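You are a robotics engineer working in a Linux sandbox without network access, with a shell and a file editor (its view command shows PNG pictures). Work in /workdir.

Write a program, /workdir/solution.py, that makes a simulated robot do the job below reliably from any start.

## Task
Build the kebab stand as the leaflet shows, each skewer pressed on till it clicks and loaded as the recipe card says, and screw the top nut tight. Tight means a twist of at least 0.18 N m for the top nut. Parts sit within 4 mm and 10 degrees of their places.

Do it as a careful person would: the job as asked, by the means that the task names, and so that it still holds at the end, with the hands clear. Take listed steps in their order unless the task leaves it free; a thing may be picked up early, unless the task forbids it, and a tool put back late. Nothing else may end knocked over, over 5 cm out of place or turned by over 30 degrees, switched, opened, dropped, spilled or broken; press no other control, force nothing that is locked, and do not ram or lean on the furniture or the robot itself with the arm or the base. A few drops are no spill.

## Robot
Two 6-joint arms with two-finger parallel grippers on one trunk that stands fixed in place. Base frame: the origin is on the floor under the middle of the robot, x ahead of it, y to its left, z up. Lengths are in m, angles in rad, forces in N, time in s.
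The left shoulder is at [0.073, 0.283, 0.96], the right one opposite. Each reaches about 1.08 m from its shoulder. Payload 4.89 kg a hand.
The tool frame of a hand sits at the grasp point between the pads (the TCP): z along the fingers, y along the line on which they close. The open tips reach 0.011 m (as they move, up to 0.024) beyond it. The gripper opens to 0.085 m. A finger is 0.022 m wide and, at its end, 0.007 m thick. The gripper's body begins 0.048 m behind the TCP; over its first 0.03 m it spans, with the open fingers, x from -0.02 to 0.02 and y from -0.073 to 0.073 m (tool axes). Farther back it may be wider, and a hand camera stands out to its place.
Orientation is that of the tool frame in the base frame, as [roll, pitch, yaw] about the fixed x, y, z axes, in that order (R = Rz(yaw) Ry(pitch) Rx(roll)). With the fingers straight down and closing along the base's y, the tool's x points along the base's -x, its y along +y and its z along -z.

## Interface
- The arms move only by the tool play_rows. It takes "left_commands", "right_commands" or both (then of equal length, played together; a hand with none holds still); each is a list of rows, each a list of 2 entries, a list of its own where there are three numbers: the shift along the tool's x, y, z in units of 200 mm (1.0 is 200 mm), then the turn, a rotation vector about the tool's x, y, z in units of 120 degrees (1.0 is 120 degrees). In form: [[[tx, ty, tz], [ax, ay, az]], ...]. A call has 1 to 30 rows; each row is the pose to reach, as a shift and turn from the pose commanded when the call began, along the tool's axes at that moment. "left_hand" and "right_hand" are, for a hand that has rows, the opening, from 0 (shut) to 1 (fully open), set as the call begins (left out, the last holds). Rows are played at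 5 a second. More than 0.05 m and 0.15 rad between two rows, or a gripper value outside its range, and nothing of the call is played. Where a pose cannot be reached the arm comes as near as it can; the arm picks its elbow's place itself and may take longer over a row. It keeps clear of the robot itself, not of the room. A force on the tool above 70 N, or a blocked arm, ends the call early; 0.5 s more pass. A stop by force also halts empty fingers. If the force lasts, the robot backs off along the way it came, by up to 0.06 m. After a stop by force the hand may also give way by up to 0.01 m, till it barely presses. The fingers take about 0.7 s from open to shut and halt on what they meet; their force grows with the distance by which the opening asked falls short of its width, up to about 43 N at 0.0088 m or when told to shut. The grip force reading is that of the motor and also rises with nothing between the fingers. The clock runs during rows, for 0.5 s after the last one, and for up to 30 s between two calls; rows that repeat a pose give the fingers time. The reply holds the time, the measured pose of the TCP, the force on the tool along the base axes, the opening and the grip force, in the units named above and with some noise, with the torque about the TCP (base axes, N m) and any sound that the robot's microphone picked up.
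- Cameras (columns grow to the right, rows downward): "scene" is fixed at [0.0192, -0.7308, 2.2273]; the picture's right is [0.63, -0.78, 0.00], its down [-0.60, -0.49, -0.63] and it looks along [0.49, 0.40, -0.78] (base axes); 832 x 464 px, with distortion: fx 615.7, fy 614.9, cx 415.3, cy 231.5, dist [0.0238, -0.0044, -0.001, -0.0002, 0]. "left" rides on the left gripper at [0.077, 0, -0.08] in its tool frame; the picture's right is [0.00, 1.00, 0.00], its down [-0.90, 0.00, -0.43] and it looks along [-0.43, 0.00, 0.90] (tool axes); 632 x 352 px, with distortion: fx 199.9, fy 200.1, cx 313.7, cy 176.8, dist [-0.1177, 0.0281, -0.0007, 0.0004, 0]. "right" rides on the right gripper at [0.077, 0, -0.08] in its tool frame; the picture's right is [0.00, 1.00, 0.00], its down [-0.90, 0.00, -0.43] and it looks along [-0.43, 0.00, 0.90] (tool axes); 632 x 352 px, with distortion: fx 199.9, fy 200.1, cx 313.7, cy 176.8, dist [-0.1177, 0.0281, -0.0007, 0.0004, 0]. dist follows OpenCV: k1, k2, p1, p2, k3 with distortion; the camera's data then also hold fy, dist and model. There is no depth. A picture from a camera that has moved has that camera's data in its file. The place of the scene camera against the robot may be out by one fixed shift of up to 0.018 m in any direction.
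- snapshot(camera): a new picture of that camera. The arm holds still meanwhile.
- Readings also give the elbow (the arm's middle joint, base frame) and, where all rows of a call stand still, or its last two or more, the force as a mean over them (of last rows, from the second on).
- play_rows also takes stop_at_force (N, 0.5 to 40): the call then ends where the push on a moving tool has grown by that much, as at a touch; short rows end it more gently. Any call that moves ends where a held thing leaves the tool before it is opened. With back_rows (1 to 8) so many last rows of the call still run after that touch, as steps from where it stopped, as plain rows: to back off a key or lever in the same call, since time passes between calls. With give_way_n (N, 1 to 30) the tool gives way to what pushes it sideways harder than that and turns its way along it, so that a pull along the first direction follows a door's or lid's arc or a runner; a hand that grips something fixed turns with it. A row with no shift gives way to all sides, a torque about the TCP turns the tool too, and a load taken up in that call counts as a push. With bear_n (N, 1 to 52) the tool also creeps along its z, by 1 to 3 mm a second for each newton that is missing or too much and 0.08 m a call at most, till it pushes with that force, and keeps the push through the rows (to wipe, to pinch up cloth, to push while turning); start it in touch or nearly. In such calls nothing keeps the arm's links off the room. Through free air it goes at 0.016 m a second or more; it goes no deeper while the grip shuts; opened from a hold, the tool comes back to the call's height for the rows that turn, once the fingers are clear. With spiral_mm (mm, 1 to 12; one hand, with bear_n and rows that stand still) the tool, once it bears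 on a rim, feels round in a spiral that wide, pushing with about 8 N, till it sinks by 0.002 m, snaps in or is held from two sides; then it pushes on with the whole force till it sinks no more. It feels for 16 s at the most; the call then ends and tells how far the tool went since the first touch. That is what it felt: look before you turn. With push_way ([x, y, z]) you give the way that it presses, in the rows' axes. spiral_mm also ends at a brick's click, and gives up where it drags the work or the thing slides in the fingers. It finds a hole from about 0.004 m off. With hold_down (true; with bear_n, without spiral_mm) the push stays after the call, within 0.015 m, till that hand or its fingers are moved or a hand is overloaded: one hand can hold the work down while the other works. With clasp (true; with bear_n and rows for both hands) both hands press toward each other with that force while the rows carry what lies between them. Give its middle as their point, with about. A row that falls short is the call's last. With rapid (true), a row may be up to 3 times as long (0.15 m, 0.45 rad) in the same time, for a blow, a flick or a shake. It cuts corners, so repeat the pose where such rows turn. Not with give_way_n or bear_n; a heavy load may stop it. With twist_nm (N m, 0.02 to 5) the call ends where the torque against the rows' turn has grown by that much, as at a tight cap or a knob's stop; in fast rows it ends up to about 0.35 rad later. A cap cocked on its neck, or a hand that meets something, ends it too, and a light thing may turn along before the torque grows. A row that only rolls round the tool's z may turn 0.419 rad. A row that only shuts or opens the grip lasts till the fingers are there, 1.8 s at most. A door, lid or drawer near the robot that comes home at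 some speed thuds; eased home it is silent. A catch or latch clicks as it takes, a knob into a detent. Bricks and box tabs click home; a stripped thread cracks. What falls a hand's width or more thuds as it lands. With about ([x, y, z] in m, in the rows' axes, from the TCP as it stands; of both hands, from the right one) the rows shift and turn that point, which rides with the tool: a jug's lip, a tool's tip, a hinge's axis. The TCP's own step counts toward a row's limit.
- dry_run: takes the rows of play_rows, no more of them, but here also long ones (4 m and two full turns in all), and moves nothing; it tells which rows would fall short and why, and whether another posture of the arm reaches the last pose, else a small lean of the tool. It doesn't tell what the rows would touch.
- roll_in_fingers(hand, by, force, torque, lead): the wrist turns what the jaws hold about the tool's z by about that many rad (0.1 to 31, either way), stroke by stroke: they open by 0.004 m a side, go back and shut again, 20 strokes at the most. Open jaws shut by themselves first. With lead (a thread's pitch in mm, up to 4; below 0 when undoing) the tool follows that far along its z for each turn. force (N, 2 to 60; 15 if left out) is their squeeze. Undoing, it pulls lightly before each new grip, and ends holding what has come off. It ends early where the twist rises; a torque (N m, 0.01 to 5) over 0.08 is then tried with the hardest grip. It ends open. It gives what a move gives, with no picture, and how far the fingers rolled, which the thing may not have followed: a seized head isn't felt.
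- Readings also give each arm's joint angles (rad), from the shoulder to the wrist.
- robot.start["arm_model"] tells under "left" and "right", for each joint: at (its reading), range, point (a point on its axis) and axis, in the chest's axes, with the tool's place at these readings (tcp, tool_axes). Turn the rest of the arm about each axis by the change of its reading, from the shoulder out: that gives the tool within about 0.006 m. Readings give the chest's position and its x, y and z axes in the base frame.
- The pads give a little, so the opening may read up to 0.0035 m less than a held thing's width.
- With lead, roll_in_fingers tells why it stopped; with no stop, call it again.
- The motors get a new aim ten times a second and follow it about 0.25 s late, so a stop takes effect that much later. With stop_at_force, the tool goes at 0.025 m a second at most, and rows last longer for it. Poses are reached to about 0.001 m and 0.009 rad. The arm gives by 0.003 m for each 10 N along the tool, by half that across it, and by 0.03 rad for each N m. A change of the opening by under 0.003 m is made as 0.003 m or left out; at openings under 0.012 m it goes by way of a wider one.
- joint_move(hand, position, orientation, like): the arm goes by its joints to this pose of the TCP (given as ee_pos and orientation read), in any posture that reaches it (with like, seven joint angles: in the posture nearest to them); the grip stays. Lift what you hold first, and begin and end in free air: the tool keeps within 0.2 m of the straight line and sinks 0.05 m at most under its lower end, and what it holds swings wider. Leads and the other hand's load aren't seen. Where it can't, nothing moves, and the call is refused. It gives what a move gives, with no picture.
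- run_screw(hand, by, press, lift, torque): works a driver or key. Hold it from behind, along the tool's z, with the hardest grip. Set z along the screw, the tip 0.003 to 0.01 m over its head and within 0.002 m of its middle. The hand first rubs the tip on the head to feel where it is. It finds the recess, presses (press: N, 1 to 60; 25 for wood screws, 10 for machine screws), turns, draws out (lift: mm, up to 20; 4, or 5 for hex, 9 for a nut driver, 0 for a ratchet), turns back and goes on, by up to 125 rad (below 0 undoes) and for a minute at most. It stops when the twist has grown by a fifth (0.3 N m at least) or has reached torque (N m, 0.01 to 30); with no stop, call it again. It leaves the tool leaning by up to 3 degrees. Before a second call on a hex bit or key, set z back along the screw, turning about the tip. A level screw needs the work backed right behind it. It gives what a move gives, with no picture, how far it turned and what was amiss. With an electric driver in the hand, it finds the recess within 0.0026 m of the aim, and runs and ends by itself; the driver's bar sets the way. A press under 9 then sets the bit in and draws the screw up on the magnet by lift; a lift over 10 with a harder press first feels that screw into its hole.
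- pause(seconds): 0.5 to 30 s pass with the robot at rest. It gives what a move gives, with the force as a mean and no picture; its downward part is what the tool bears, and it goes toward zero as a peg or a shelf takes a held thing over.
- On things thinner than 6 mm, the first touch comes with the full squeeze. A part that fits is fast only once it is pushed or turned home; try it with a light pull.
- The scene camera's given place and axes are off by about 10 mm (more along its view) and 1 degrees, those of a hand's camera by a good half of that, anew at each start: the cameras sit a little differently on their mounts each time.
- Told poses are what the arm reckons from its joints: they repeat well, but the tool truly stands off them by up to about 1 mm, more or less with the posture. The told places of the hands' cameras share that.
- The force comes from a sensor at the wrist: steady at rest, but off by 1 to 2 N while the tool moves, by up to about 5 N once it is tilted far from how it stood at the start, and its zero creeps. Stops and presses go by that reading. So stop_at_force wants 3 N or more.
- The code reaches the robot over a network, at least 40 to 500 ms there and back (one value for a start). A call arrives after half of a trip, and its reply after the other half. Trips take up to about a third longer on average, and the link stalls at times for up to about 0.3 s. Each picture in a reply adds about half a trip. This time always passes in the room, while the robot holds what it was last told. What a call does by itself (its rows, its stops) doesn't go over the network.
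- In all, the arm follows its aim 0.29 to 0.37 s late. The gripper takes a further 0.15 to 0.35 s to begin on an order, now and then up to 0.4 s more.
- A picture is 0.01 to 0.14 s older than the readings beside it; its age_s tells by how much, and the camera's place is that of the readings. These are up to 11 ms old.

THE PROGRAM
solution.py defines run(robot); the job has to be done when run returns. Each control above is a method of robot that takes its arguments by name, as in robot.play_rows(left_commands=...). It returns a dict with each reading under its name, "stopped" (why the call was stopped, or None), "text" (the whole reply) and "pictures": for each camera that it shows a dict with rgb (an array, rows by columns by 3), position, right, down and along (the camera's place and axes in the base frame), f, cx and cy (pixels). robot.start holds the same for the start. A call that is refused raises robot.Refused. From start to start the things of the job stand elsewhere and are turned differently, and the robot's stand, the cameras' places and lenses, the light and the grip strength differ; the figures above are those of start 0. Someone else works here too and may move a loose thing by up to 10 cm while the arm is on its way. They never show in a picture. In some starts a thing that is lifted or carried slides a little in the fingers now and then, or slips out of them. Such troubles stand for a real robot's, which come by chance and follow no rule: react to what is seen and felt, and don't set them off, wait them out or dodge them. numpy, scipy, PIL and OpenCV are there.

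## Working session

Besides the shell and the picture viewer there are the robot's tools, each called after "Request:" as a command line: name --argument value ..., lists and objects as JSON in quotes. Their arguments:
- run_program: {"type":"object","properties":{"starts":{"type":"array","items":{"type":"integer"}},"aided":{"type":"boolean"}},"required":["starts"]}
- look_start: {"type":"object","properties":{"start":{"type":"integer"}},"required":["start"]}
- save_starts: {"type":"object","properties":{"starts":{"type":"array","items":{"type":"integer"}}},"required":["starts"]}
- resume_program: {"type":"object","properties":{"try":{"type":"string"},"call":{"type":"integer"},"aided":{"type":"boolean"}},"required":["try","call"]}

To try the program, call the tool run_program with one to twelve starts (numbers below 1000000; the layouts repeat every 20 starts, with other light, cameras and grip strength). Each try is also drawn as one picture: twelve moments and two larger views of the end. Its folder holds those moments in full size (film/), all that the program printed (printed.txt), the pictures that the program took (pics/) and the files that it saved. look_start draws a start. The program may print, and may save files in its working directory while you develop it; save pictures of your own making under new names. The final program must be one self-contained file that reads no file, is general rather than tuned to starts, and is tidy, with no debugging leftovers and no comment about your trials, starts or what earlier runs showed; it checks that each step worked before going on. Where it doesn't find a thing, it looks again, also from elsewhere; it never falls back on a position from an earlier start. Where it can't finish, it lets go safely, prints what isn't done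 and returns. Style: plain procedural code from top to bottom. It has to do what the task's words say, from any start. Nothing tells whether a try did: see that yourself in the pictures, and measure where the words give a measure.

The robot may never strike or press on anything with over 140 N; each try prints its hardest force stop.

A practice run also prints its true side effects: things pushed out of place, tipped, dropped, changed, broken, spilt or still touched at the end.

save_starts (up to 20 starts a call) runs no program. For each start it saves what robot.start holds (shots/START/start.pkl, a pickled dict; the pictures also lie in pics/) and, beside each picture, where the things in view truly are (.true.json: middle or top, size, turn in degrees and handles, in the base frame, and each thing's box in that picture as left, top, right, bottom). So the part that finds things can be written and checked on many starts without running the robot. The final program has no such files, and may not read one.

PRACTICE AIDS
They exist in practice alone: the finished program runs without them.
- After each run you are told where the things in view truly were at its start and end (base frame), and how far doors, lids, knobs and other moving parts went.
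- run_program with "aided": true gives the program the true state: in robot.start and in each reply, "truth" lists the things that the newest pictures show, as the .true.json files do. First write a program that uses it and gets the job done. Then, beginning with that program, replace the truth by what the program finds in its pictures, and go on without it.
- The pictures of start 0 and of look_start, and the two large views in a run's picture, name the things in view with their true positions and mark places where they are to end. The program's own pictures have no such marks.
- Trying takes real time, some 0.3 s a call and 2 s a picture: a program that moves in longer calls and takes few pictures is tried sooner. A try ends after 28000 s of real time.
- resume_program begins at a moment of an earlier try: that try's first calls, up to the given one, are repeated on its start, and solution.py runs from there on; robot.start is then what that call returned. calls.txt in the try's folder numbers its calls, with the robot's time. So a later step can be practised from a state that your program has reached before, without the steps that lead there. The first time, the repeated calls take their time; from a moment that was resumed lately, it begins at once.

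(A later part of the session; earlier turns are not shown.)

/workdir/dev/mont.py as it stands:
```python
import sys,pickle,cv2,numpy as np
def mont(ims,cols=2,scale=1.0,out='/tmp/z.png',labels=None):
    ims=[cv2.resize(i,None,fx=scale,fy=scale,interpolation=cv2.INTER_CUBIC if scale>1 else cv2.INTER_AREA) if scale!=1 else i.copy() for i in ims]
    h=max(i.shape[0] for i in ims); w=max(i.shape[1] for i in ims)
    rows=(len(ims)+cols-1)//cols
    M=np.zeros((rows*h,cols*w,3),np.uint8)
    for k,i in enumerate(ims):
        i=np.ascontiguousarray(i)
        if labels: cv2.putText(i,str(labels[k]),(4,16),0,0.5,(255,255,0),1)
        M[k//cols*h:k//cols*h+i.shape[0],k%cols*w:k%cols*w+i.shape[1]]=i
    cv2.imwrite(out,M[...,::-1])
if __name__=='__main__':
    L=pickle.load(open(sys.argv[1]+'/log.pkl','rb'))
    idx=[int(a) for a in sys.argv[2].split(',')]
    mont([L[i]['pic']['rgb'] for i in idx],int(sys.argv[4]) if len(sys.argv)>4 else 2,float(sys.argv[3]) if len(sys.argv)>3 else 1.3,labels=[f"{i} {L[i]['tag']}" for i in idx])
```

```bash
cd /workdir; cat src/c_plan.py src/d_move.py
```

```text
# ---------------------------------------------------------------- room for the arm

GRIP = {  # height of the grip on the thing, its depth beyond the TCP, the thing's width there, opening to hold with
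    "skewer": (0.112, 0.0, 0.005, 0.0), "holder": (0.015, 0.015, 0.024, 0.0),
    "cup": (0.010, 0.015, 0.054, 0.048), "nut": (0.017, 0.015, 0.033, 0.0),
    "corn": (0.010, 0.015, 0.048, 0.043), "onion": (0.011, 0.015, 0.045, 0.040),
    "courgette": (0.011, 0.015, 0.041, 0.036), "tomato": (0.011, 0.015, 0.040, 0.0362),
}
PLAY = 0.014                                # how much wider than a thing the fingers open for it
HOVER = 0.055                               # how far over a grip the hand stops to look
PARKED = {hand: np.array([0.5, 0.5 * side, 1.05, 0.0, 0.0]) for hand, side in SIDE.items()}


def row_of_balls(start, end, radius):
    count = 2 + int(np.linalg.norm(np.subtract(end, start)) / max(radius, 0.005))
    return np.insert(np.linspace(start, end, count), 3, radius, 1)


def ring_of_balls(ring, height, radius):
    count = 2 + int(2 * np.pi * ring / max(1.3 * radius, 0.007))
    return np.insert(ring * heading(np.arange(count) * 2 * np.pi / count) + height * UP, 3, radius, 1)


def balls_of(kind, pose):
    """Balls that make up a thing at this pose."""
    radius, height = SIZE[kind]
    if kind == "stand":
        parts = [ring_of_balls(0.089, 0.016, 0.005), row_of_balls((0.1, 0, 0.012), (0.14, 0, 0.012), 0.014),
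                 row_of_balls((0, 0, 0), (0, 0, height - 0.003), 0.003), [(0, 0, COLLAR_TOP - TABLE - 0.004, 0.009)]]
    elif kind == "rack":
        parts = [row_of_balls((-0.068, y, 0.007), (0.068, y, 0.007), 0.009) for y in (-0.018, 0.018)]
    elif kind == "skewer":
        parts = [row_of_balls((0, 0, 0.02), (0, 0, height - 0.003), 0.003), [(0, 0, 0.011, radius)]]
    elif kind == "holder":
        parts = [row_of_balls((0, 0, 0.002), 0.057 * heading(step * 2 * np.pi / 3), 0.004) for step in range(3)]
        parts.append([(0, 0, 0.009, radius)])
    else:
        parts = [ring_of_balls(radius - 0.006, level, 0.006) for level in (0.006, height - 0.006)]
        parts.append([(0, 0, height / 2, height / 2)])
    balls = np.concatenate(parts)
    return np.column_stack([apply(pose, balls[:, :3]), balls[:, 3]])


def sign_balls():
    """Balls along the faces of the signs, which lean back and may overhang to the side."""
    parts = []
    for height in np.arange(0.005, SIGN_HEIGHT, 0.02):
        foot = ndimage.minimum_filter1d(job.signs[:, 0], 1 + 2 * int(0.2 * height / CELL))
        face = np.broadcast_arrays(foot + SIGN_LEAN * height + 0.016, job.signs[:, 1], TABLE + height - 0.007, 0.016)
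        parts.append(np.column_stack(face)[::9])
    return np.concatenate(parts)


def obstacles(without=None):
    things = [thing for thing in job.things if thing is not without and thing is not job.held]
    return np.concatenate([sign_balls()] + [balls_of(thing.kind, thing.pose) for thing in things])


def arm_layout(hand, poses):
    """For each hand pose, whether the arm reaches it, and points along the middle of its wrist and forearm."""
    tools = tool_frames(poses)
    along, shoulder = tools[:, :3, 2], job.shoulder[hand]
    wrist = tools[:, :3, 3] - 0.242 * along
    distance = np.linalg.norm((wrist - shoulder)[:, :2], axis=1)
    azimuth = np.arctan2(*(wrist - shoulder)[:, 1::-1].T) + SIDE[hand] * np.arcsin(np.minimum(0.134 / distance, 1))
    across = heading(azimuth + np.pi / 2)
    link = np.cross(along, across)
    link /= np.linalg.norm(link, axis=1, keepdims=True)
    knuckle = wrist - 0.1 * link
    forearm_end = knuckle + SIDE[hand] * 0.134 * across
    span = np.linalg.norm(forearm_end - shoulder, axis=1, keepdims=True)
    back = (shoulder - forearm_end) / span
    bend = np.arccos(np.clip((span ** 2 + 0.392 ** 2 - 0.425 ** 2) / (2 * 0.392 * span), -1, 1))
    forearm = np.cos(bend) * back + np.sin(bend) * np.cross(across, back)
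    roll = np.arctan2(np.sum(link * tools[:, :3, 1], 1), -np.sum(link * tools[:, :3, 0], 1))
    roll = poses[:, 3] - azimuth + wrap(-roll - poses[:, 3] + azimuth)
    reached = (span[:, 0] < 0.808) & (span[:, 0] > 0.25) & (abs(roll) < 2.95) & (SIDE[hand] * poses[:, 1] > -0.33)
    points = [wrist + 0.06 * along, wrist + 0.03 * along, (knuckle + forearm_end) / 2]
    points += [wrist - length * link for length in (0, 0.04, 0.08, 0.115)]
    points += [forearm_end + length * forearm for length in (0, 0.05, 0.1, 0.15, 0.2, 0.25)]
    return reached, np.stack(points, 1)


def clearance(hand, poses, width, balls, load=NO_BALLS):
    """For each hand pose, the room that the hand, the arm and the load (in the tool's frame) leave; -1 if out of reach."""
    reached, arm = arm_layout(hand, poses)
    room = np.full(len(poses), -1.0)
    if not reached.any():
        return room
    tools, arm = tool_frames(poses[reached]), arm[reached]
    low, high = gripper_boxes(width)
    corners = np.where(np.array(list(itertools.product((0, 1), repeat=3)))[:, None], low, high).reshape(-1, 3)
    corners = np.concatenate([corners, corners * [1, -1, 1], load[:, :3] - load[:, 3:] * [0, 0, 0.5]])
    outer = np.einsum("pij,cj->pci", tools[:, :3, :3], corners) + tools[:, None, :3, 3]
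    floor = np.where(board_distance(outer) < 0.003, BOARD, TABLE)
    tall = balls[balls[:, 2] > arm[..., 2].min() - 0.12]
    to_arm = (cdist(arm.reshape(-1, 3), tall[:, :3]) - tall[:, 3]).reshape(len(arm), -1).min(1, initial=1)
    gaps = [4 * (outer[..., 2] - floor).min(1), (np.minimum(to_arm, arm[..., 2].min(1) - BOARD) - 0.048) / 2]
    near = balls[cdist(tools[:, :3, 3] - 0.05 * tools[:, :3, 2], balls[:, :3]).min(0) < 0.16]
    local = np.einsum("pbi,pij->pbj", near[:, :3] - tools[:, None, :3, 3], tools[:, :3, :3]).astype(np.float32)
    for ball in load:
        gaps.append((np.linalg.norm(local - ball[:3], axis=-1) - near[:, 3]).min(1, initial=1) - ball[3])
    local[..., 1] = abs(local[..., 1])
    for box in zip(low, high):
        gaps.append((np.linalg.norm(local - local.clip(*box), axis=-1) - near[:, 3]).min(1, initial=1))
    room[reached] = np.min(gaps, 0)
    return room


def between(start, end, step=0.009):
    """Evenly spaced hand poses from one to the other."""
    return np.linspace(start, end, 2 + int(way_length(start, end) / step))


def way_length(start, end):
    change = np.subtract(end, start)
    return np.hypot(np.linalg.norm(change[..., :3], axis=-1), 0.15 * np.linalg.norm(change[..., 3:], axis=-1))


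def plan_way(hand, start, goal, width, load):
    """The corners of a short way with room to spare from one hand pose to another."""
    balls, nodes = obstacles(), [start, goal]
    for end, other in ((start, goal), (goal, start)):
        inward = np.arctan2(*(job.shoulder[hand] - end[:3])[1::-1])
        shifts = [np.zeros(3)] + [back * heading(inward + turn) for back in (0.04, 0.1, 0.2) for turn in (-0.8, 0, 0.8)]
        for rise, shift, source in itertools.product((0.0, 0.03, 0.07, 0.12, 0.19), shifts, (end, other)):
            nodes.append([*(end[:3] + rise * UP + shift), *source[3:]])
    nodes = np.array(nodes)
    room = clearance(hand, nodes, width, balls, load)

    def wanted(poses, margin):
        near_ends = [room[end] - 0.002 + 5 * margin * way_length(poses, nodes[end]) for end in (0, 1)]
        return np.clip(np.minimum(*near_ends), 0.0, margin)

    def over_table(poses):
        return not len(load) or table_margin(poses).min() > min(0.05, table_margin(nodes[:2]).min() - 0.005)

    for margin in (0.025, 0.012, 0.004):
        open_nodes = set(np.flatnonzero((room > wanted(nodes, margin)) & (nodes[:, 2] < 1.15))) | {0, 1}
        queue = [(0.0, 0.0, [0])]
        for _ in range(20000):
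            if not queue:
                break
            _, length, route = heapq.heappop(queue)
            if route[-1] not in open_nodes:
                continue
            poses = between(nodes[route[-2:][0]], nodes[route[-1]])
            if not over_table(poses) or np.any(clearance(hand, poses, width, balls, load) < wanted(poses, margin)):
                continue
            if route[-1] == 1:
                return nodes[route[1:]]
            open_nodes.remove(route[-1])
            for index in open_nodes:
                total = length + way_length(nodes[route[-1]], nodes[index]) + 0.05
                heapq.heappush(queue, (total + 2 * way_length(nodes[index], goal), total, route + [index]))
    raise Trouble(f"the {hand} hand has no clear way to where it has to go")


# ---------------------------------------------------------------- choosing how to take a thing

TILTS = np.radians([0, -5, 5, -10, -15, 10, -20, -25, 15, -32, -39, -46])
YAWS = np.radians(np.arange(-210, 211, 10))
STROKE = np.pi / 3                          # the nut is turned by whole flats


def grip_poses(kind, places, yaws, tilt):
    """Hand poses that hold a thing which stands at these places, as [place, yaw, 5]."""
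    height, depth = GRIP[kind][:2]
    poses = np.zeros((len(places), len(yaws), 5))
    poses[..., 3], poses[..., 4] = yaws, tilt
    poses[..., :3] = np.array(places)[:, None] + (height + 0.008 * abs(np.sin(tilt)) * (depth > 0)) * UP
    poses[..., :3] -= depth * tool_frames(poses)[..., :3, 2]
    return poses


def way_down_costs(hand, kind, poses, balls):
    """The cost of coming down through grip poses as far as each of them; infinite where there is no room."""
    room = np.minimum(*[clearance(hand, poses.reshape(-1, 5), GRIP[kind][2] + play, balls) for play in (0, PLAY)])
    room = np.minimum.accumulate(room.reshape(poses.shape[:2]))
    return np.where(room > 0.002, 2 * np.clip(1 - room / 0.014, 0, 1) ** 2 + 0.05 * abs(poses[..., 3]), np.inf)


def pick_options(hand, thing, tilt, balls):
    """The grips on a thing, one for each yaw, and their costs."""
    place, yaws = apply(thing.pose, [0, 0, SIZE[thing.kind][1] / 2]), YAWS
    leaning = lean_of(thing.pose) > 0.1
    place[2] = BOARD - 0.002 if leaning else thing.pose[2, 3]
    if thing.kind == "nut":
        yaws = wrap(yaw_of(thing.pose) + STROKE / 2, STROKE) + STROKE * np.arange(-3, 4)
    poses = grip_poses(thing.kind, place + np.outer([HOVER, HOVER / 2, 0], UP), yaws, tilt)
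    costs = way_down_costs(hand, thing.kind, poses, balls)[-1]
    costs += 2 * leaning * np.sin(yaws - yaw_of(thing.pose)) ** 2
    costs += 0.5 * (thing.kind == "holder") * (1 - np.cos(3 * (yaws + np.pi - yaw_of(thing.pose))))
    return poses[-1], costs


def place_options(hand, kind, goal, yaws, tilt, balls):
    """For each yaw, the best height at which to let go of a thing at its goal, and the cost."""
    heights = np.linspace(goal.entry + 0.015, goal.release[0], 2 + int((goal.entry - goal.release[0]) / 0.008))
    places = [(*goal.place, height) for height in heights]
    costs = way_down_costs(hand, kind, grip_poses(kind, places, yaws, tilt), balls)
    costs += np.where(heights > goal.release[1] + 1e-6, np.inf, 20 * (heights - heights[-1]))[:, None]
    if kind == "nut":
        costs += way_down_costs(hand, kind, grip_poses(kind, places, yaws - STROKE, tilt), balls)
    if goal.on_stand:
        eyes = np.append(goal.place, TABLE) - 0.077 * heading(yaws)
        costs += 3 * np.linalg.norm(eyes - job.stand.pose[:3, 3], axis=1)
        costs += 0.25 * (1 + np.cos(yaws - yaw_of(job.stand.pose)))
    return heights[costs.argmin(0)], costs.min(0)


def plan_carry(thing, goal, hands=SIDE):
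    """The cheapest way to take a thing and bring it to a goal with one hand, or None."""
    balls, best = obstacles(thing), SimpleNamespace(cost=np.inf)
    for tilt, hand in itertools.product(TILTS, hands):
        cost = max(4 * tilt, -2 * tilt) + 0.1 * (hand != job.hand) - 0.5 * SIDE[hand] * (thing.pose[1, 3] + goal.place[1])
        if cost > best.cost:
            continue
        grips, pick_costs = pick_options(hand, thing, tilt, balls)
        if np.isinf(pick_costs).all():
            continue
        yaws = YAWS
        if thing.kind == "holder" and goal.on_stand:
            yaws = YAWS + wrap(goal.yaw - yaw_of(thing.pose), YAWS[1] - YAWS[0])
        releases, place_costs = place_options(hand, thing.kind, goal, yaws, tilt, balls)
        turns = yaws - grips[:, 3, None]
        costs = cost + pick_costs[:, None] + place_costs + 0.1 * abs(turns)
        if thing.kind == "holder" and goal.on_stand:
            costs[abs(wrap(turns - goal.yaw + yaw_of(thing.pose), 2 * np.pi / 3)) > 0.01] = np.inf
        pick, place = np.unravel_index(costs.argmin(), costs.shape)
        if costs.min() < best.cost:
            best = SimpleNamespace(cost=costs.min(), hand=hand, grip=grips[pick], yaw=yaws[place], tilt=tilt,
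                                   release=releases[place], goal=goal)
    return best if best.cost < np.inf else None


def stand_goal(kind, peg=None):
    """Where a thing goes on the stand: the height at which it meets its rod, its seat, and where to let it go."""
    place, yaw = job.stand.pose[:2, 3], yaw_of(job.stand.pose) + PEG_ANGLES[0]
    if peg is not None:
        place = apply(job.stand.pose, PEG_RADIUS * heading(PEG_ANGLES[peg]))[:2]
    if kind == "skewer":
        entry, seat = PEG_TOP, PEG_SEAT
    elif kind in FOODS:
        entry = PEG_SEAT + SIZE["skewer"][1]
        seat = PEG_SEAT + FOOT_HEIGHT + sum(SIZE[thing.kind][1] for thing in job.things
                                            if thing.kind in FOODS and thing.peg == peg)
    else:
        entry = POST_TOP
        seat = COLLAR_TOP + sum(SIZE[part][1] for part in POST_PARTS[:POST_PARTS.index(kind)])
    release = (seat, seat)
    if kind in FOODS:
        release = (max(seat + 0.003, 0.81), entry - 0.035)
    return SimpleNamespace(place=place, yaw=yaw, entry=entry, seat=seat, release=release, on_stand=True, peg=peg)


def free_spots(thing):
    """Goals on the flat table or board with room all round them, those near the stand and the robot first."""
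    spots = ground_grid(0.02, 0.76).reshape(-1, 3)
    balls, radius = obstacles(thing), 0.06 if thing.kind == "holder" else SIZE[thing.kind][0]
    room = (cdist(spots, balls[:, :3]) - balls[:, 3]).min(1) - radius
    edge = board_distance(spots)
    free = (room > 0.02) & (table_margin(spots) > radius + 0.025) & (sign_margin(spots) > 0.08)
    free &= (edge > radius + 0.01) | (edge < -radius - 0.005)
    free &= np.linalg.norm(spots[:, :2] - job.stand.pose[:2, 3], axis=1) > 0.12
    cost = np.linalg.norm(spots - [0.7, 0.05, 0.76], axis=1) + 0.5 * np.linalg.norm(spots - thing.pose[:3, 3], axis=1)
    goals = []
    for index in np.argsort(cost - 4 * np.minimum(room, 0.05)):
        if free[index] and all(np.linalg.norm(spots[index, :2] - goal.place) > 0.05 for goal in goals):
            level = BOARD if edge[index] < 0 else TABLE
            goals.append(SimpleNamespace(place=spots[index, :2], entry=level + 0.015, seat=level,
                                         release=(level, level), on_stand=False))
    return goals


def plan_step(pieces, goal):
    """Which of these things to take and how: straight to the goal, or to a spot from where that is easier."""
    options = [(plan_carry(thing, goal), thing) for thing in pieces if lean_of(thing.pose) < 0.1]
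    options = [(plan.cost, plan, thing) for plan, thing in options if plan]
    if not any(cost < 2.4 for cost, _, _ in options) and pieces[0].kind != "skewer":
        for thing in pieces:
            pose = thing.pose
            for spot in free_spots(thing)[:10]:
                plan = plan_carry(thing, spot)
                thing.pose = frame([*spot.place, spot.seat], yaw_of(pose))
                onward = plan and plan_carry(thing, goal)
                thing.pose = pose
                if onward:
                    options.append((plan.cost + onward.cost + 0.5, plan, thing))
                    break
    if not options:
        raise Trouble(f"no hand can bring the {pieces[0].kind} to its place")
    return min(options, key=lambda option: option[0])[1:]


# ---------------------------------------------------------------- moving

def note(reply):
    """Keep the newest readings."""
    for hand, side in SIDE.items():
        tool = frame(reply[f"{hand}_ee_pos"])
        tool[:3, :3] = Rotation.from_euler("xyz", reply[f"{hand}_orientation"]).as_matrix()
        joints = reply[f"{hand}_joint angles"]
        rolled = side * (joints[6] - joints[0])
        yaw = rolled + wrap(np.arctan2(-tool[0, 1], tool[1, 1]) - rolled)
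        job.tool[hand], job.width[hand] = tool, reply[f"{hand}_gripper_width"]
        job.pose[hand] = np.array([*tool[:3, 3], yaw, np.arctan2(-tool[2, 0], -tool[2, 2])])
    job.reply = reply


def send(hand, tools, **options):
    """Send the tool through these frames. Tells why the call ended early, if it did."""
    steps = np.linalg.inv(job.tool[hand]) @ tools
    turns = Rotation.from_matrix(steps[:, :3, :3]).as_rotvec() / np.radians(120)
    rows = np.stack([steps[:, :3, 3] / 0.2, turns], 1).round(6).tolist()
    try:
        note(job.robot.play_rows(**{f"{hand}_commands": rows}, **options))
    except job.robot.Refused as refusal:
        raise Trouble(f"the robot refused a move: {refusal}")
    return job.reply["stopped"]


def wait(hand, rows=3):
    send(hand, np.array([job.tool[hand]] * rows))


def grips(hand, kind):
    """Whether the fingers feel a thing of this kind between them."""
    return abs(job.width[hand] - GRIP[kind][2]) < 0.004 and job.reply[f"{hand}_gripper_force"] > 1.5


def play(hand, tools, **options):
    """Send the tool through these frames. Tells whether a touch or a twist has ended the call early."""
    stopped = send(hand, tools, **options)
    if stopped and "left the tool" in stopped:
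        wait(hand, 6)
        stopped = None
        if job.held and grips(hand, job.held.kind):
            raise Trouble(f"the {job.held.kind} has shifted in the {hand} hand")
    if job.held and not grips(hand, job.held.kind):
        kind, job.held = job.held.kind, None
        raise Trouble(f"the {kind} slipped out of the {hand} hand")
    if stopped and not options.keys() & {"stop_at_force", "twist_nm", "bear_n"}:
        raise Trouble(f"the {hand} arm was stopped: {stopped}")
    return bool(stopped)


def eased(count):
    """The shares of a way that rows have covered if they start and end softly, and one row at rest."""
    share = np.append(np.arange(1, count + 1) / count, 1.0)
    return share ** 2 * (3 - 2 * share)


def move(hand, goal):
    """Go straight to a hand pose."""
    change = goal - job.pose[hand]
    count = 2 + int(max(np.linalg.norm(change[:3]) / 0.03, np.linalg.norm(change[3:]) / 0.09))
    legs = 1 + count // 27
    for end in np.linspace(job.pose[hand], goal, legs + 1)[1:]:
        start = job.pose[hand]
        play(hand, tool_frames(start + np.outer(eased(1 + count // legs), end - start)))
    if way_length(job.pose[hand], goal) > 0.012:
        raise Trouble(f"the {hand} hand did not get where it was sent")


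def shift(hand, offset):
    """Move the hand by this much without turning it. An arm that was pressing on something needs a second go."""
    goal = job.tool[hand][:3, 3] + offset
    for _ in range(3):
        shares = eased(1 + int(np.linalg.norm(offset) / 0.015))
        play(hand, np.array([frame(share * offset) for share in shares]) @ job.tool[hand])
        offset = goal - job.tool[hand][:3, 3]
        if np.linalg.norm(offset) < 0.003:
            return
    raise Trouble(f"the {hand} hand did not get where it was sent")


def lower(hand, depth, step, force=4):
    """Lower the hand by this much, in rows of this length. Tells whether it touched something on the way."""
    depths = np.linspace(0, depth, min(2 + int(abs(depth) / step), 30))[1:]
    return play(hand, np.array([frame(-down * UP) for down in depths]) @ job.tool[hand], stop_at_force=force)


def set_opening(hand, width):
    play(hand, job.tool[hand][None], **{f"{hand}_hand": min(width / 0.085, 1.0)})


def downward(hand):
    """The way straight down, in the tool's axes."""
    return (-job.tool[hand][2, :3]).tolist()


def travel(hand, goal):
    """Take a clear way to a hand pose; the other hand goes out of the way first."""
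    if hand != job.hand:
        travel(job.hand, PARKED[job.hand])
        job.hand = hand
    load = balls_of(job.held.kind, job.grasp) if job.held else NO_BALLS
    for corner in plan_way(hand, job.pose[hand], goal, job.width[hand], load):
        move(hand, corner)


def look(hand):
    return make_view(hand, job.robot.snapshot(camera=hand)["pictures"][hand], job.tool[hand], job.width[hand])
```

```bash
cd /workdir; cat src/e_survey.py src/f_steps.py
```

```text
# ---------------------------------------------------------------- looking over the table

SURVEY = {
    "right": [(0.68, -0.52, 1.03, 0, 0), (0.80, -0.50, 1.02, 1.5, 0), (0.78, -0.32, 1.0, 0, 0),
              (0.82, -0.22, 1.01, -1.5, 0), (0.72, 0.02, 0.98, -1.9, -0.1), (0.72, 0.02, 1.0, -0.9, 0),
              (0.70, -0.12, 1.03, 0, 0.1), (0.72, 0.05, 0.98, 0, 0.35), (0.72, 0.05, 0.98, 1.2, 0),
              (0.74, 0.05, 0.98, 2.2, -0.1), (0.78, 0.05, 0.98, 3.0, -0.5)],
    "left": [(0.68, 0.42, 1.03, 0, 0), (0.74, 0.28, 1.0, 0.9, 0), (0.76, 0.25, 0.98, 1.9, -0.1),
             (0.76, 0.05, 1.0, 0, 0), (0.76, 0.22, 0.98, -1.2, 0), (0.78, 0.22, 0.98, -2.2, -0.1),
             (0.84, 0.22, 0.98, -3.0, -0.5)],
}
OTHER_PLACES = [(0, 0, 0, 0, 0), (-0.04, 0.05, 0.01, 0.2, -0.1), (-0.02, -0.05, 0.02, -0.2, 0.1)]
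CARD_VIEWS = [(0.78, 0.15, 1.02, 0, 0.75), (0.72, 0.25, 1.04, 0, 0.7), (0.72, 0.02, 1.04, 0, 0.7)]
TURNS = {"stand": np.radians([-4, -2, 0, 2, 4]), "board": np.radians([-3, -1.5, 0, 1.5, 3]),
         "holder": np.radians([-4, 0, 4]), "nut": np.radians(np.arange(-30, 30, 6))}


def new_thing(kind, pose):
    return SimpleNamespace(kind=kind, pose=pose, placed=False, peg=None)


def loose(kind):
    return [thing for thing in job.things if thing.kind == kind and not thing.placed]


def steep_views(views, place):
    offsets = [camera(view)[0] - place for view in views]
    steepness = np.array([offset[2] / np.linalg.norm(offset) for offset in offsets])
    return [view for view, steep in zip(views, steepness) if steep > min(0.78, steepness.max() - 0.1)]


def move_stand(pose):
    """Note where the stand is now, with all that is on it."""
    change = pose @ np.linalg.inv(job.stand.pose)
    for thing in job.things:
        if thing.placed:
            thing.pose = change @ thing.pose
    job.stand.pose = pose


def survey():
    """Look over the whole table with both hands, each time from other places, and note where everything is."""
    views = []
    for hand in sorted(SIDE, key=lambda hand: hand != job.hand):
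        set_opening(hand, 0.085)
        poses = np.add(SURVEY[hand], OTHER_PLACES[job.surveys % len(OTHER_PLACES)])
        for pose in poses[clearance(hand, poses, 0.085, obstacles()) > 0.01]:
            travel(hand, pose)
            views.append(look(hand))
    job.surveys += 1
    for hand in SIDE.keys() - job.calibrated:
        calibrate(hand, [view for view in views if view.hand == hand])
        job.calibrated.add(hand)
    take_stock(views)


def take_stock(views):
    high, low = colour_maps(views, 0.76), colour_maps(views, 0.743)
    _, place, yaw = candidates("board", low, 1)[0]
    job.board = measure("board", frame([*place, TABLE], yaw), views, 0.012, TURNS["board"])[0]
    find_table(low)
    allowed = on_table(high["grid"])

    _, place, yaw = candidates("stand", high, 1, allowed)[0]
    pose, share = measure("stand", frame([*place, TABLE], yaw), steep_views(views, [*place, TABLE]), 0.01, TURNS["stand"])
    if share < 0.4:
        raise Trouble("the stand is not to be seen")
    move_stand(pose)
    job.things = [job.stand] + [thing for thing in job.things if thing.placed and thing is not job.stand]
    allowed &= np.linalg.norm(high["grid"][..., :2] - pose[:2, 3], axis=-1) > SIZE["stand"][0] + 0.01

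    _, place, yaw = candidates("rack", high, 1, allowed)[0]
    rack = new_thing("rack", frame([*place, TABLE], yaw))
    guesses = [("skewer", rack.pose @ frame([slot, 0, RACK_FLOOR - TABLE])) for slot in (-0.05, 0, 0.05)]
    for kind in POST_PARTS:
        if not any(thing.kind == kind for thing in job.things):
            for _, place, yaw in candidates(kind, low if kind == "holder" else high, 3, allowed):
                guesses.append((kind, frame([*place, BOARD if board_distance(place) < 0 else TABLE], yaw)))
    for kind, pose in guesses:
        pose, share = measure(kind, pose, steep_views(views, pose[:3, 3]), 0.008, TURNS.get(kind, (0.0,)))
        if share > 0.5 and (kind == "skewer" or not loose(kind)):
            job.things.append(new_thing(kind, pose))
    for kind in FOODS:
        job.things += [new_thing(kind, food_pose(kind, place, views))
                       for score, place, _ in candidates(kind, high, 4, allowed) if score > 0.4]
    job.things.append(rack)
    find_table(low, job.things)


def learn_recipe():
    job.card_looks += 1
    travel("left", np.array(CARD_VIEWS[(job.card_looks - 1) % len(CARD_VIEWS)], float))
    job.recipe = read_recipe(look("left"))


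# ---------------------------------------------------------------- taking and putting down

SEARCH = 0.0015 * np.concatenate([np.zeros((1, 3)), heading(np.radians([0, 180, 90, 270])),
                                  1.7 * heading(np.radians([45, 225, 135, 315]))])[:, :2]


def held_pose(hand):
    return job.tool[hand] @ job.grasp


def carrying_pose(place, height, yaw, tilt):
    """The hand pose that brings the underside of the held thing to this place and height."""
    pose = np.array([0, 0, 0, yaw, tilt], float)
    pose[:3] = np.append(place, height) - (tool_frames(pose) @ job.grasp)[:3, 3]
    return pose


def bring_to(hand, place, height):
    """Shift the hand till the underside of the held thing is at this place and height."""
    for _ in range(3):
        miss = np.append(place, height) - held_pose(hand)[:3, 3]
        if np.linalg.norm(miss * [1, 1, 0.3]) < 0.0004:
            break
        shift(hand, miss)


def close_on(hand, kind):
    """Shut the fingers on a thing; on food in short steps, so that the first touch is soft."""
    width, hold = GRIP[kind][2:]
    for opening in (width + 0.009, width + 0.004, width + 0.0003) * (kind in FOODS) + (hold,):
        set_opening(hand, opening)
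    wait(hand)
    if not grips(hand, kind):
        raise Trouble(f"the fingers have not got the {kind}")


def take(thing, plan):
    hand, kind = plan.hand, thing.kind
    travel(hand, plan.grip + [0, 0, HOVER, 0, 0])
    set_opening(hand, GRIP[kind][2] + PLAY)
    pose, share = measure(kind, thing.pose, [look(hand)], 0.008, TURNS.get(kind, (0.0,)), obstacles(thing))
    if share < 0.4:
        raise Trouble(f"the {kind} is no longer where it was")
    grip = plan.grip + [*(pose - thing.pose)[:3, 3], wrap(yaw_of(pose) - yaw_of(thing.pose)), 0]
    thing.pose = pose
    move(hand, grip + [0, 0, HOVER - 0.01, 0, 0])
    if lower(hand, job.pose[hand][2] - grip[2], 0.004):
        raise Trouble(f"the fingers met something on their way to the {kind}")
    if np.linalg.norm(grip[:3] - job.pose[hand][:3]) > 0.0008:
        shift(hand, grip[:3] - job.pose[hand][:3])
    close_on(hand, kind)
    thing.pose = measure(kind, thing.pose, [look(hand)], 0.004, TURNS.get(kind, (0.0,)), obstacles(thing))[0]
    job.held, job.grasp = thing, np.linalg.inv(job.tool[hand]) @ thing.pose
    job.way_back = SimpleNamespace(hand=hand, yaw=grip[3], tilt=grip[4],
                                   goal=SimpleNamespace(place=thing.pose[:2, 3], seat=thing.pose[2, 3]))
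    shift(hand, (0.035 if kind == "skewer" else HOVER) * UP)
    look(hand)


def let_go(hand, pose):
    """Open the fingers a little, and note where the thing comes to rest."""
    thing, job.held = job.held, None
    thing.pose = pose
    set_opening(hand, GRIP[thing.kind][2] + PLAY)
    return thing


def put_down(plan):
    """Set the held thing on a free spot."""
    hand, goal = plan.hand, plan.goal
    travel(hand, carrying_pose(goal.place, goal.seat + 0.04, plan.yaw, plan.tilt))
    look(hand)
    bring_to(hand, goal.place, goal.seat + 0.04)
    lower(hand, 0.026, 0.005) or lower(hand, 0.022, 0.0015, force=3)
    pose = held_pose(hand)
    let_go(hand, frame([*apply(pose, [0, 0, SIZE[job.held.kind][1] / 2])[:2], goal.seat], yaw_of(pose)))
    shift(hand, HOVER * UP)


# ---------------------------------------------------------------- putting things on the stand

def check_stand(view):
    """Measure the stand anew in this view; its turn only if the view shows its handle."""
    blockers = [balls_of(thing.kind, thing.pose) for thing in job.things
                if thing is not job.stand and thing is not job.held]
    if job.held:
        blockers.append(balls_of(job.held.kind, held_pose(view.hand)))
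    blockers = np.concatenate(blockers)
    handle_shown = len(visible_edges(outline("stand")[-32:], job.stand.pose, view, blockers)[0]) > 20
    pose, share = measure("stand", job.stand.pose, [view], 0.006, TURNS["stand"] if handle_shown else (0.0,), blockers)
    if share < 0.4 or not handle_shown and np.linalg.norm((pose - job.stand.pose)[:2, 3]) > 0.003:
        raise Trouble("the stand is no longer where it was")
    move_stand(pose)


def thread(plan):
    """Bring the held thing over its rod or peg, and lower it on to it till it may be let go."""
    hand, kind = plan.hand, job.held.kind
    travel(hand, carrying_pose(plan.goal.place, plan.goal.entry + 0.015, plan.yaw, plan.tilt))
    view = look(hand)
    check_stand(view)
    goal = stand_goal(kind, plan.goal.peg)
    if kind == "holder":
        turn = wrap(goal.yaw - yaw_of(held_pose(hand)), 2 * np.pi / 3)
        move(hand, carrying_pose(goal.place, goal.entry + 0.008, job.pose[hand][3] + turn, plan.tilt))
    for offset in SEARCH:
        bring_to(hand, goal.place + offset, goal.entry + 0.004)
        touched = lower(hand, 0.018, 0.0015)
        if held_pose(hand)[2, 3] < goal.entry - (0.003 if kind == "nut" else 0.006):
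            break
        shift(hand, 0.004 * UP)
    else:
        raise Trouble(f"the {kind} does not go on")
    if kind in FOODS:
        touched = touched or lower(hand, held_pose(hand)[2, 3] - plan.release, 0.005)
    elif not touched:
        touched = lower(hand, held_pose(hand)[2, 3] - goal.seat - 0.004, 0.003) or lower(hand, 0.009, 0.0015)
    return goal, touched


def leave_on_stand(hand, goal):
    """Let go of the held thing, and rise over it and its rod."""
    pose = held_pose(hand)
    thing = let_go(hand, frame([*(pose[:2, 3] if job.held.kind == "skewer" else goal.place), goal.seat], yaw_of(pose)))
    thing.placed, thing.peg = True, goal.peg
    top = max(goal.entry, goal.seat + SIZE[thing.kind][1])
    shift(hand, (top + 0.036 - job.pose[hand][2]) * UP)
    return thing


def press_home(hand, skewer):
    """Press on the skewer's point with the end of a finger till it clicks."""
    set_opening(hand, 0.0)
    point = apply(skewer.pose, [0, 0, SIZE["skewer"][1] + 0.006])
    for _ in range(2):
        shift(hand, point - apply(job.tool[hand], [0, 0.0035, finger_reach(0.0)]))
    look(hand)
    lower(hand, 0.012, 0.0015)
    for force in (15, 25, 35, 45):
        play(hand, np.array([job.tool[hand]] * 6), bear_n=force, push_way=downward(hand))
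        if "snap" in str(job.reply.get("heard")):
            break
    else:
        raise Trouble("the skewer has not clicked")
    shift(hand, 0.03 * UP)
    set_opening(hand, 0.04)


def turned_poses(pose, axis, angles):
    """A hand pose turned about the upright line through this point."""
    poses = np.tile(pose, (len(angles), 1))
    poses[:, :3] = axis + Rotation.from_rotvec(np.outer(angles, UP)).apply(pose[:3] - axis)
    poses[:, 3] += angles
    return poses


def screw_tight(hand):
    """Run the held nut down its thread stroke by stroke, then press down on it and pull it tight."""
    nut, width = job.held, GRIP["nut"][2]
    home, axis, step = job.pose[hand].copy(), held_pose(hand)[:3, 3], STROKE / 4
    poses = turned_poses(home, axis, step * np.arange(-9, 10))
    free = clearance(hand, poses, width + PLAY, obstacles()) > 0.002
    first = -step * max(np.argmin(np.append(free[8::-1], False)), 4)
    last = min(step * np.argmin(np.append(free[10:], False)), first + 10 * step)
    nut.placed, job.held = True, None
    turned, snug = 0.0, False

    def way(start, end, row, pitch=0.0):
        angles = np.linspace(start, end, 2 + int(abs(end - start) / row))[1:]
        poses = turned_poses(home, axis, angles)
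        poses[:, 2] -= (turned * THREAD_PITCH + (start - angles) * pitch) / (2 * np.pi)
        return tool_frames(poses)

    while turned < 20 * np.pi:
        start = job.pose[hand][3] - home[3]
        if snug:
            play(hand, np.array([job.tool[hand]] * 6), bear_n=12, push_way=downward(hand))
            poses = turned_poses(job.pose[hand], axis, -np.linspace(0, min(start - first, 0.45), 30)[1:])
            if play(hand, tool_frames(poses), twist_nm=0.28, bear_n=12, push_way=downward(hand)):
                job.held = nut
                return
            snug = False
        else:
            snug = play(hand, way(start, first, 0.1, THREAD_PITCH), twist_nm=0.1)
        end = job.pose[hand][3] - home[3]
        turned += start - end
        set_opening(hand, width + PLAY)
        rows = way(end, end + STROKE * ((last - end + 0.1) // STROKE), 0.12)
        play(hand, np.concatenate([rows, rows[-1:]]))
        close_on(hand, "nut")
    raise Trouble("the nut turns without getting tight")


def fit_on(kind, peg=None):
    """Put one thing of this kind in its place on the stand."""
    while True:
        if not loose(kind):
            raise Trouble(f"no {kind} is to be seen")
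        plan, thing = plan_step(loose(kind), stand_goal(kind, peg))
        take(thing, plan)
        if plan.goal.on_stand:
            break
        put_down(plan)
    goal, touched = thread(plan)
    if kind == "nut":
        screw_tight(plan.hand)
    leave_on_stand(plan.hand, goal)
    if kind == "skewer":
        press_home(plan.hand, thing)
    look(plan.hand)


def clear_behind_stand():
    """Bring out the pieces that the loaded skewers would keep the hands from."""
    pegs = [stand_goal("skewer", peg).place for peg in range(3)]
    loaded = np.concatenate([row_of_balls((*place, TABLE), (*place, COLLAR_TOP), 0.024) for place in pegs])
    for thing in [thing for kind in FOODS for thing in loose(kind)]:
        balls = np.concatenate([obstacles(thing), loaded])
        if any(np.sum(pick_options(hand, thing, tilt, balls)[1] < 1.5) > 1 for tilt in TILTS for hand in SIDE):
            continue
        plan = next(filter(None, (plan_carry(thing, spot) for spot in free_spots(thing)[:10])), None)
        if plan:
            take(thing, plan)
            put_down(plan)


# ---------------------------------------------------------------- the job

def back_off():
    """Lift the hand clear; what it still holds goes back to where it came from."""
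    hand = job.hand
    if job.held:
        shift(hand, max((0.79 if job.held.kind == "skewer" else 0.93) - held_pose(hand)[2, 3], 0.005) * UP)
        put_down(job.way_back)
    elif job.pose[hand][2] < 0.96:
        set_opening(hand, min(job.width[hand] + PLAY, 0.085))
        shift(hand, (0.96 - job.pose[hand][2]) * UP)


def persist(step, *arguments):
    """Do a step; after a trouble, look over the table again and try once more."""
    for attempt in range(6):
        try:
            if attempt:
                back_off()
                if step is not survey:
                    survey()
            return step(*arguments)
        except Trouble as trouble:
            print(f"Trouble: {trouble}.")
    raise Trouble("giving up")


def prepare(robot):
    chest = np.array(robot.start["chest position"])
    job.robot, job.hand, job.held = robot, "left", None
    job.shoulder = {hand: chest + robot.start["arm_model"][hand]["point"][0] for hand in SIDE}
    job.tool, job.pose, job.width = {}, {}, {}
    job.mount, job.casts = {hand: np.zeros(6) for hand in SIDE}, {hand: [] for hand in SIDE}
    job.calibrated, job.surveys, job.card_looks = set(), 0, 0
    job.board, job.signs = frame([0, 0, TABLE]), ground_grid(CELL, TABLE)[-1]
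    job.stand = SimpleNamespace(kind="stand", pose=frame([0, 0, TABLE]), placed=True, peg=None)
    job.things = []
    note(robot.start)


def run(robot):
    prepare(robot)
    try:
        travel("right", PARKED["right"])
        persist(survey)
        persist(learn_recipe)
        persist(clear_behind_stand)
        for peg in range(3):
            persist(fit_on, "skewer", peg)
        for layer in zip(*job.recipe):
            for peg, kind in enumerate(layer):
                persist(fit_on, kind, peg)
        for kind in POST_PARTS:
            persist(fit_on, kind)
    except Trouble as trouble:
        print(trouble)
        back_off()
    travel(job.hand, PARKED[job.hand])
```

```bash
cd /workdir; cat dev/tail.py; cat dev/lib.py; cat dev/g3.py; cat dev/mock.py; cat dev/vv.py; ls runs
```

```text
# ======================================================================= DEV ONLY
import pickle as _pk, time as _tm, functools as _ft
np.set_printoptions(suppress=True, precision=4, linewidth=220)
_D = SimpleNamespace(n=0, truth={}, views=0, t0=_tm.time(), last=None, ctx='', lastview=None)
_KIND = {'kebab': 'stand', 'butter': 'cup', 'three-armed': 'holder', 'upright': 'skewer'}
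def _kind(t):
    n = t['name'].split()[0]; return _KIND.get(n, n)
class _Proxy:
    def __init__(s, robot): s.robot = robot; s.start = robot.start; s.Refused = robot.Refused
    def __getattr__(s, name):
        def call(**kw):
            import sys; who = sys._getframe(2).f_code.co_name
            _D.n += 1
            r = getattr(s.robot, name)(**kw)
            if name == 'snapshot': _D.last = r
            else:
                h = 'left' if 'left_commands' in kw else 'right'
                ex = {k: (np.round(v, 3) if k != 'push_way' else '') for k, v in kw.items() if not k.endswith('commands')}
                if ex or r['stopped'] or r.get('heard') or who == 'wait':
                    print('  #%d t%.0f %s' % (_D.n, r['clock'], h[0]), ' '.join('%s=%s' % (k.split('_')[-1 if k.endswith('hand') else 0], v) for k, v in ex.items()), np.array(r[h + '_ee_pos']), 'F', r[h + '_wrist_force'], 'Tz', r[h + '_ft_torque'][2], 'w', r[h + '_gripper_width'], r[h + '_gripper_force'],
                          ('STOP ' + r['stopped'].split(':', 1)[-1][:38]) if r['stopped'] else '', r.get('heard') or '')
            return r
        return call
def _true_base(t):
    k = _kind(t); c = np.array(t['centre']); a = np.radians(t['yaw'])
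    if k == 'stand': c -= 0.0295 * heading(a)
    if k == 'holder': c -= 0.013 * heading(a + np.pi / 2); a += np.pi / 2
    return c, a
def _err(kind, pose):
    tr = [t for t in (_D.last or {}).get('truth', []) if _kind(t) == kind]
    if not tr: return 'no truth'
    mid = apply(pose, [0, 0, SIZE[kind][1] / 2]); t = min(tr, key=lambda t: np.linalg.norm(_true_base(t)[0] - mid)); c, a = _true_base(t)
    return 'err %s%s tilt %s' % (((mid - c) * 1000).round(1), ' yaw %.1f' % np.degrees(wrap(yaw_of(pose) - a, 2 * np.pi / 3)) if kind in ('stand', 'holder') else '', t['tilt'])
def _state():
    return {k: v for k, v in vars(job).items() if k not in ('robot', 'reply')}
_look = look
def look(hand):
    import sys
    pic = job.robot.snapshot(camera=hand)["pictures"][hand]
    view = make_view(hand, pic, job.tool[hand], job.width[hand]); _D.views += 1
    ctx = sys._getframe(1).f_code.co_name
    _pk.dump(dict(n=_D.n, ctx=ctx, hand=hand, pic=dict(pic), tool=job.tool[hand], width=job.width[hand], truth=_D.last.get('truth'), job=_state()), open('v%04d.pk' % _D.n, 'wb'))
    if job.held: print('  #%d held %s in %s:' % (_D.n, job.held.kind, ctx), _err(job.held.kind, held_pose(hand)))
    for t in _D.last.get('truth') or []:
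        k = _kind(t); on = np.linalg.norm(_true_base(t)[0][:2] - job.stand.pose[:2, 3]) < 0.1
        if ctx == 'survey' and job.surveys and k != 'stand' and (t['tilt'] > 24 or on and t['foot_top_z'][0] < (0.745 if k == 'skewer' else 0.76) or not on and t['foot_top_z'][0] > 0.752):
            key = (k, tuple(np.round(t['centre'], 2)))
            if key not in _D.truth: _D.truth[key] = 1; print('ODD #%d' % _D.n, k, t['centre'], 'tilt', t['tilt'], 'yaw', t['yaw'], t['foot_top_z'], 'pan' * int(on))
    return view
_measure = measure
def measure(kind, pose, views, *a, **k):
    p, q = _measure(kind, pose, views, *a, **k)
    if len(views) == 1 and _D.ctx != 'take_stock': print('  #%d measure %s q%.2f moved %s %.1f' % (_D.n, kind, q, ((p - pose)[:3, 3] * 1000).round(1), np.degrees(wrap(yaw_of(p) - yaw_of(pose)))), _err(kind, p))
    return p, q
def _wrap(name, show=lambda *a: ''):
    f = globals()[name]
    def g(*a, **k):
        if name in ('fit_on', 'clear_behind_stand'): _pk.dump(_state(), open('s%04d.pk' % _D.n, 'wb'))
        print('#%d real %.0f %s' % (_D.n, _tm.time() - _D.t0, name.upper()), show(*a)); _D.ctx = name
        r = f(*a, **k); _D.ctx = ''
        if name == 'take_stock': print('   mount', job.mount, '\n   ', ' '.join('%s%s%s' % (t.kind[:3], t.pose[:2, 3].round(3), '/' * int(lean_of(t.pose) > 0.1)) for t in job.things if not t.placed or t is job.stand))
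        return r
    globals()[name] = g
for _n in ('survey', 'take_stock', 'clear_behind_stand', 'screw_tight', 'back_off'): _wrap(_n)
_wrap('fit_on', lambda *a: a)
_wrap('take', lambda t, p: '%s %s %s tilt %.0f yaw %.0f -> %.0f %s rel %.3f cost %.1f' % (t.kind, t.pose[:3, 3].round(3), p.hand, np.degrees(p.tilt), np.degrees(p.grip[3]), np.degrees(p.yaw), 'stand' if p.goal.on_stand else p.goal.place, p.release, p.cost))
_run = run
_out = open('log.txt', 'w'); _print = print
def print(*a):
    _print(*(a + ('#%d' % _D.n,) * str(a[0]).startswith('Trouble')), file=_out, flush=True)
    if str(a[0]).startswith(('END', 'CRASH', 'Not done')): _print('#%d' % _D.n, *[str(x)[:110] for x in a])
def run(robot):
    import traceback
    try: _run(_Proxy(robot))
    except Exception as e: print('CRASH', repr(e)); print(' ' + traceback.format_exc())
    try: verdict = _verdict(robot)
    except Exception as e: verdict = repr(e)
    print('END real %.0f' % (_tm.time() - _D.t0), verdict)
def _verdict(robot):
    tr = robot.snapshot(camera='scene').get('truth')
    if not tr: return ''
    for t in (_D.last or {}).get('truth', []):
        if not any(u['name'] == t['name'] and np.linalg.norm(np.subtract(u['centre'], t['centre'])) < 0.01 for u in tr): tr.append(t)
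    c, a = _true_base([t for t in tr if _kind(t) == 'stand'][0]); want = [('holder', [*c[:2], 0.869]), ('cup', [*c[:2], 0.889])]
    for peg, col in enumerate(job.recipe):
        z = 0.768
        for k in col: want.append((k, [*(c + 0.052 * heading(a + PEG_ANGLES[peg]))[:2], z + SIZE[k][1] / 2])); z += SIZE[k][1]
    bad = []
    for k, p in want:
        d = min([np.linalg.norm(_true_base(t)[0] - p) for t in tr if _kind(t) == k and t['tilt'] < 8] + [1])
        if d > 0.0035: bad.append('%s%.3f' % (k[:3], p[2]))
    return 'ALL IN PLACE' if not bad else 'MISSING ' + ' '.join(bad)
import sys,glob,pickle,numpy as np
from data import *
from mont import mont
def load(*parts):
    src=''.join(open(f).read() for f in sorted(glob.glob('/workdir/src/[a-y]_*.py')) if not parts or f.split('/')[-1][0] in parts)
    open('/tmp/built_%s.py'%''.join(parts),'w').write(src)
    sys.path.insert(0,'/tmp'); return __import__('built_%s'%''.join(parts))
def reset(S):
    S.job.mount={h:np.zeros(6) for h in S.SIDE}; S.job.casts={h:[] for h in S.SIDE}
np.set_printoptions(suppress=True,precision=4,linewidth=200)
KIND={'kebab':'stand','butter':'cup','three-armed':'holder','upright':'skewer'}
def kind_of(t): n=t['name'].split()[0]; return KIND.get(n,n)
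from lib import *
S=load(); J=S.job
import collections
def view_of(d):
    vars(J).update(d['job']); return S.make_view(d['hand'],d['pic'],d['tool'],d['width'])
def rimshare(k,pose,v,B):
    R=S.outline(k); R=R[:32] if k in S.WALL else R
    p,q,f=S.fit_pose(R,S.search_pose(R,pose,[v],B,0.002),[v],B,np.eye(6)[:2]); return min(q,3*f/len(R))*(np.linalg.norm((p-pose)[:3,3])<0.004)
def colour(k,pose,v,B):
    r,h=S.SIZE[k]; R=np.concatenate([S.circle(x*r,h,S.DARKER,24) for x in (0.55,0.75)])
    _,pts,_=S.visible_edges(R,pose,v,B)
    return S.colour_classes(S.sample(v.rgb,S.project(v,pts)))[k].mean() if len(pts) else -1
rows=collections.defaultdict(list); ims=[]
for run in sorted(glob.glob('/workdir/runs/020_start*')):
    prev=set()
    for f in sorted(glob.glob(run+'/v*.pk')):
        d=pickle.load(open(f,'rb'))
        if d['ctx']!='fit_on': continue
        v=view_of(d); th=min([t for t in J.things if t.placed and t.kind!='stand'],key=lambda t:np.linalg.norm(t.pose[:3,3]-d['tool'][:3,3]))
        k=th.kind; B=np.concatenate([S.balls_of(t.kind,t.pose) for t in J.things if t is not th]); up=S.frame([0,0,S.SIZE[k][1]])@th.pose
        if k in S.FOODS:
            o=[x for x in S.FOODS if x!=k]
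            rows[k].append([rimshare(k,th.pose,v,B),colour(k,th.pose,v,B),max(rimshare(x,up,v,B) for x in o),max(colour(x,up,v,B) for x in o),rimshare(k,up,v,B),colour(k,up,v,B)])
        else: rows[k].append([rimshare(k,th.pose,v,B),S.measure(k,th.pose,[v],0.002,S.TURNS.get(k,(0.,)),B)[1],rimshare(k,up,v,B)])
for k,r in rows.items():
    r=np.array(r); print(k,len(r),'min',r.min(0).round(2),'med',np.median(r,0).round(2),'max',r.max(0).round(2))
"""kinematic stand-in for the robot: finds plain coding errors only"""
import sys,os,pickle,numpy as np
from scipy.spatial.transform import Rotation as R
os.makedirs('/tmp/mock',exist_ok=True); os.chdir('/tmp/mock'); sys.path.insert(0,'/workdir'); import solution as S
s=int(sys.argv[1]); st=pickle.load(open('/workdir/shots/%d/start.pkl'%s,'rb'))
sys.path.insert(0,'/workdir/dev'); L=pickle.load(open('/workdir/runs/%s_start%d/log.pkl'%('011' if s<10 else '012',s),'rb'))
class Robot:
    Refused=Exception
    def __init__(r): r.start=st; r.r=dict(st); r.yaw={'left':0,'right':0}; r.turned=0
    def snapshot(r,camera): return dict(pictures={camera:L[12]['pic']},truth=[])
    def play_rows(r,**k):
        h='left' if 'left_commands' in k else 'right'; rows=np.array(k[h+'_commands']); d=dict(r.r); d['stopped']=None; d['heard']=None
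        assert len(rows)<=30,len(rows)
        P=np.r_[[np.zeros(3)],rows[:,0]*0.2]; Q=R.from_rotvec(np.r_[[np.zeros(3)],rows[:,1]*np.radians(120)])
        assert np.linalg.norm(np.diff(P,axis=0),axis=1).max()<0.05 and (Q[:-1].inv()*Q[1:]).magnitude().max()<0.15,'row too long'
        R0=R.from_euler('xyz',d[h+'_orientation']); p=d[h+'_ee_pos']+R0.apply(P[-1])
        for q in Q[1:]:
            M=(R0*q).as_matrix(); r.yaw[h]+=S.wrap(np.arctan2(-M[0,1],M[1,1])-r.yaw[h])
        J=S.job
        if 'stop_at_force' in k and J.held and J.held.kind not in S.FOODS:
            seat={'skewer':0.751,'holder':0.86,'cup':0.878,'nut':0.9065}[J.held.kind]; z=S.held_pose(h)[2,3]+p[2]-d[h+'_ee_pos'][2]
            if z<seat: p[2]+=seat-z; d['stopped']='stopped: the force'
        if 'twist_nm' in k:
            r.turned+=1
            if r.turned>10 and r.turned!=12: d['stopped']='stopped: twist'
        if 'bear_n' in k: d['heard']='snap'
        if h+'_hand' in k:
            w=k[h+'_hand']*0.085; k2=sys._getframe(5).f_locals if sys._getframe(5).f_code.co_name=='close_on' else {}
            d[h+'_gripper_width']=k2.get('width',w) if w<k2.get('width',0) else w; d[h+'_gripper_force']=10
        d[h+'_ee_pos']=p.round(4); d[h+'_orientation']=(R0*Q[-1]).as_euler('xyz'); d[h+'_joint angles']=[0]*6+[S.SIDE[h]*r.yaw[h]]; d['clock']+=0.2*len(rows)+0.7
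        r.r=d; return d
def stock(views):
    J=S.job; J.things,J.signs,J.board,J.table=pickle.load(open('/tmp/world%d.pkl'%s,'rb'))
    for t in J.things: t.placed=t.kind=='stand'
    J.stand=[t for t in J.things if t.placed][0]
S.take_stock=stock; S.calibrate=lambda *a:None; S._measure=lambda k,p,*a,**kw:(p,1.0)
S.read_recipe=lambda v:[['corn','onion','courgette','tomato'],['onion','courgette','tomato','corn'],['courgette','tomato','corn','onion']]
for name in getattr(S,'MOCK_OFF',()): setattr(S,name,lambda *a,**k:None)
S.run(Robot()); os.system('rm -f /tmp/mock/*.pk; tail -%s /tmp/mock/log.txt | cut -c1-150'%(sys.argv[2] if len(sys.argv)>2 else 12))
import sys,pickle,glob,numpy as np
from mont import mont
# usage: vv.py run n1,n2,... [scale cols crop]
run=sys.argv[1]; ns=[int(x) for x in sys.argv[2].split(',')]
scale=float(sys.argv[3]) if len(sys.argv)>3 else 1.0; cols=int(sys.argv[4]) if len(sys.argv)>4 else 2
crop=[int(x) for x in sys.argv[5].split(',')] if len(sys.argv)>5 else None
have=sorted(int(f[-7:-3]) for f in glob.glob('/workdir/runs/%s/v*.pk'%run))
ims=[];lab=[]
for n in ns:
    n=min(have,key=lambda h:abs(h-n)); d=pickle.load(open('/workdir/runs/%s/v%04d.pk'%(run,n),'rb')); im=d['pic']['rgb']
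    if im.dtype!=np.uint8: im=(np.clip(im,0,1)*255).astype(np.uint8)
    if crop: im=im[crop[1]:crop[3],crop[0]:crop[2]]
    ims.append(im); lab.append('%d %s'%(n,d['ctx']))
mont(ims,cols,scale,labels=lab)
002_start1
003_start10
004_start10
005_start10
006_start10
007_start10
008_start10
009_start10
010_start10
011_start0
011_start1
011_start2
011_start3
011_start4
011_start5
011_start6
011_start7
011_start8
011_start9
012_start10
012_start11
012_start12
012_start13
012_start14
012_start15
012_start16
012_start17
012_start18
012_start19
013_start0
013_start10
013_start15
013_start4
014_start0
014_start10
014_start15
014_start4
015_start10
016_start10
017_start10
018_start10
019_start10
020_start0
020_start1
020_start10
020_start15
020_start2
020_start3
020_start4
020_start5
020_start6
020_start7
020_start8
020_start9
021_start10
022_start10
023_start10
024_start10
025_start10
```

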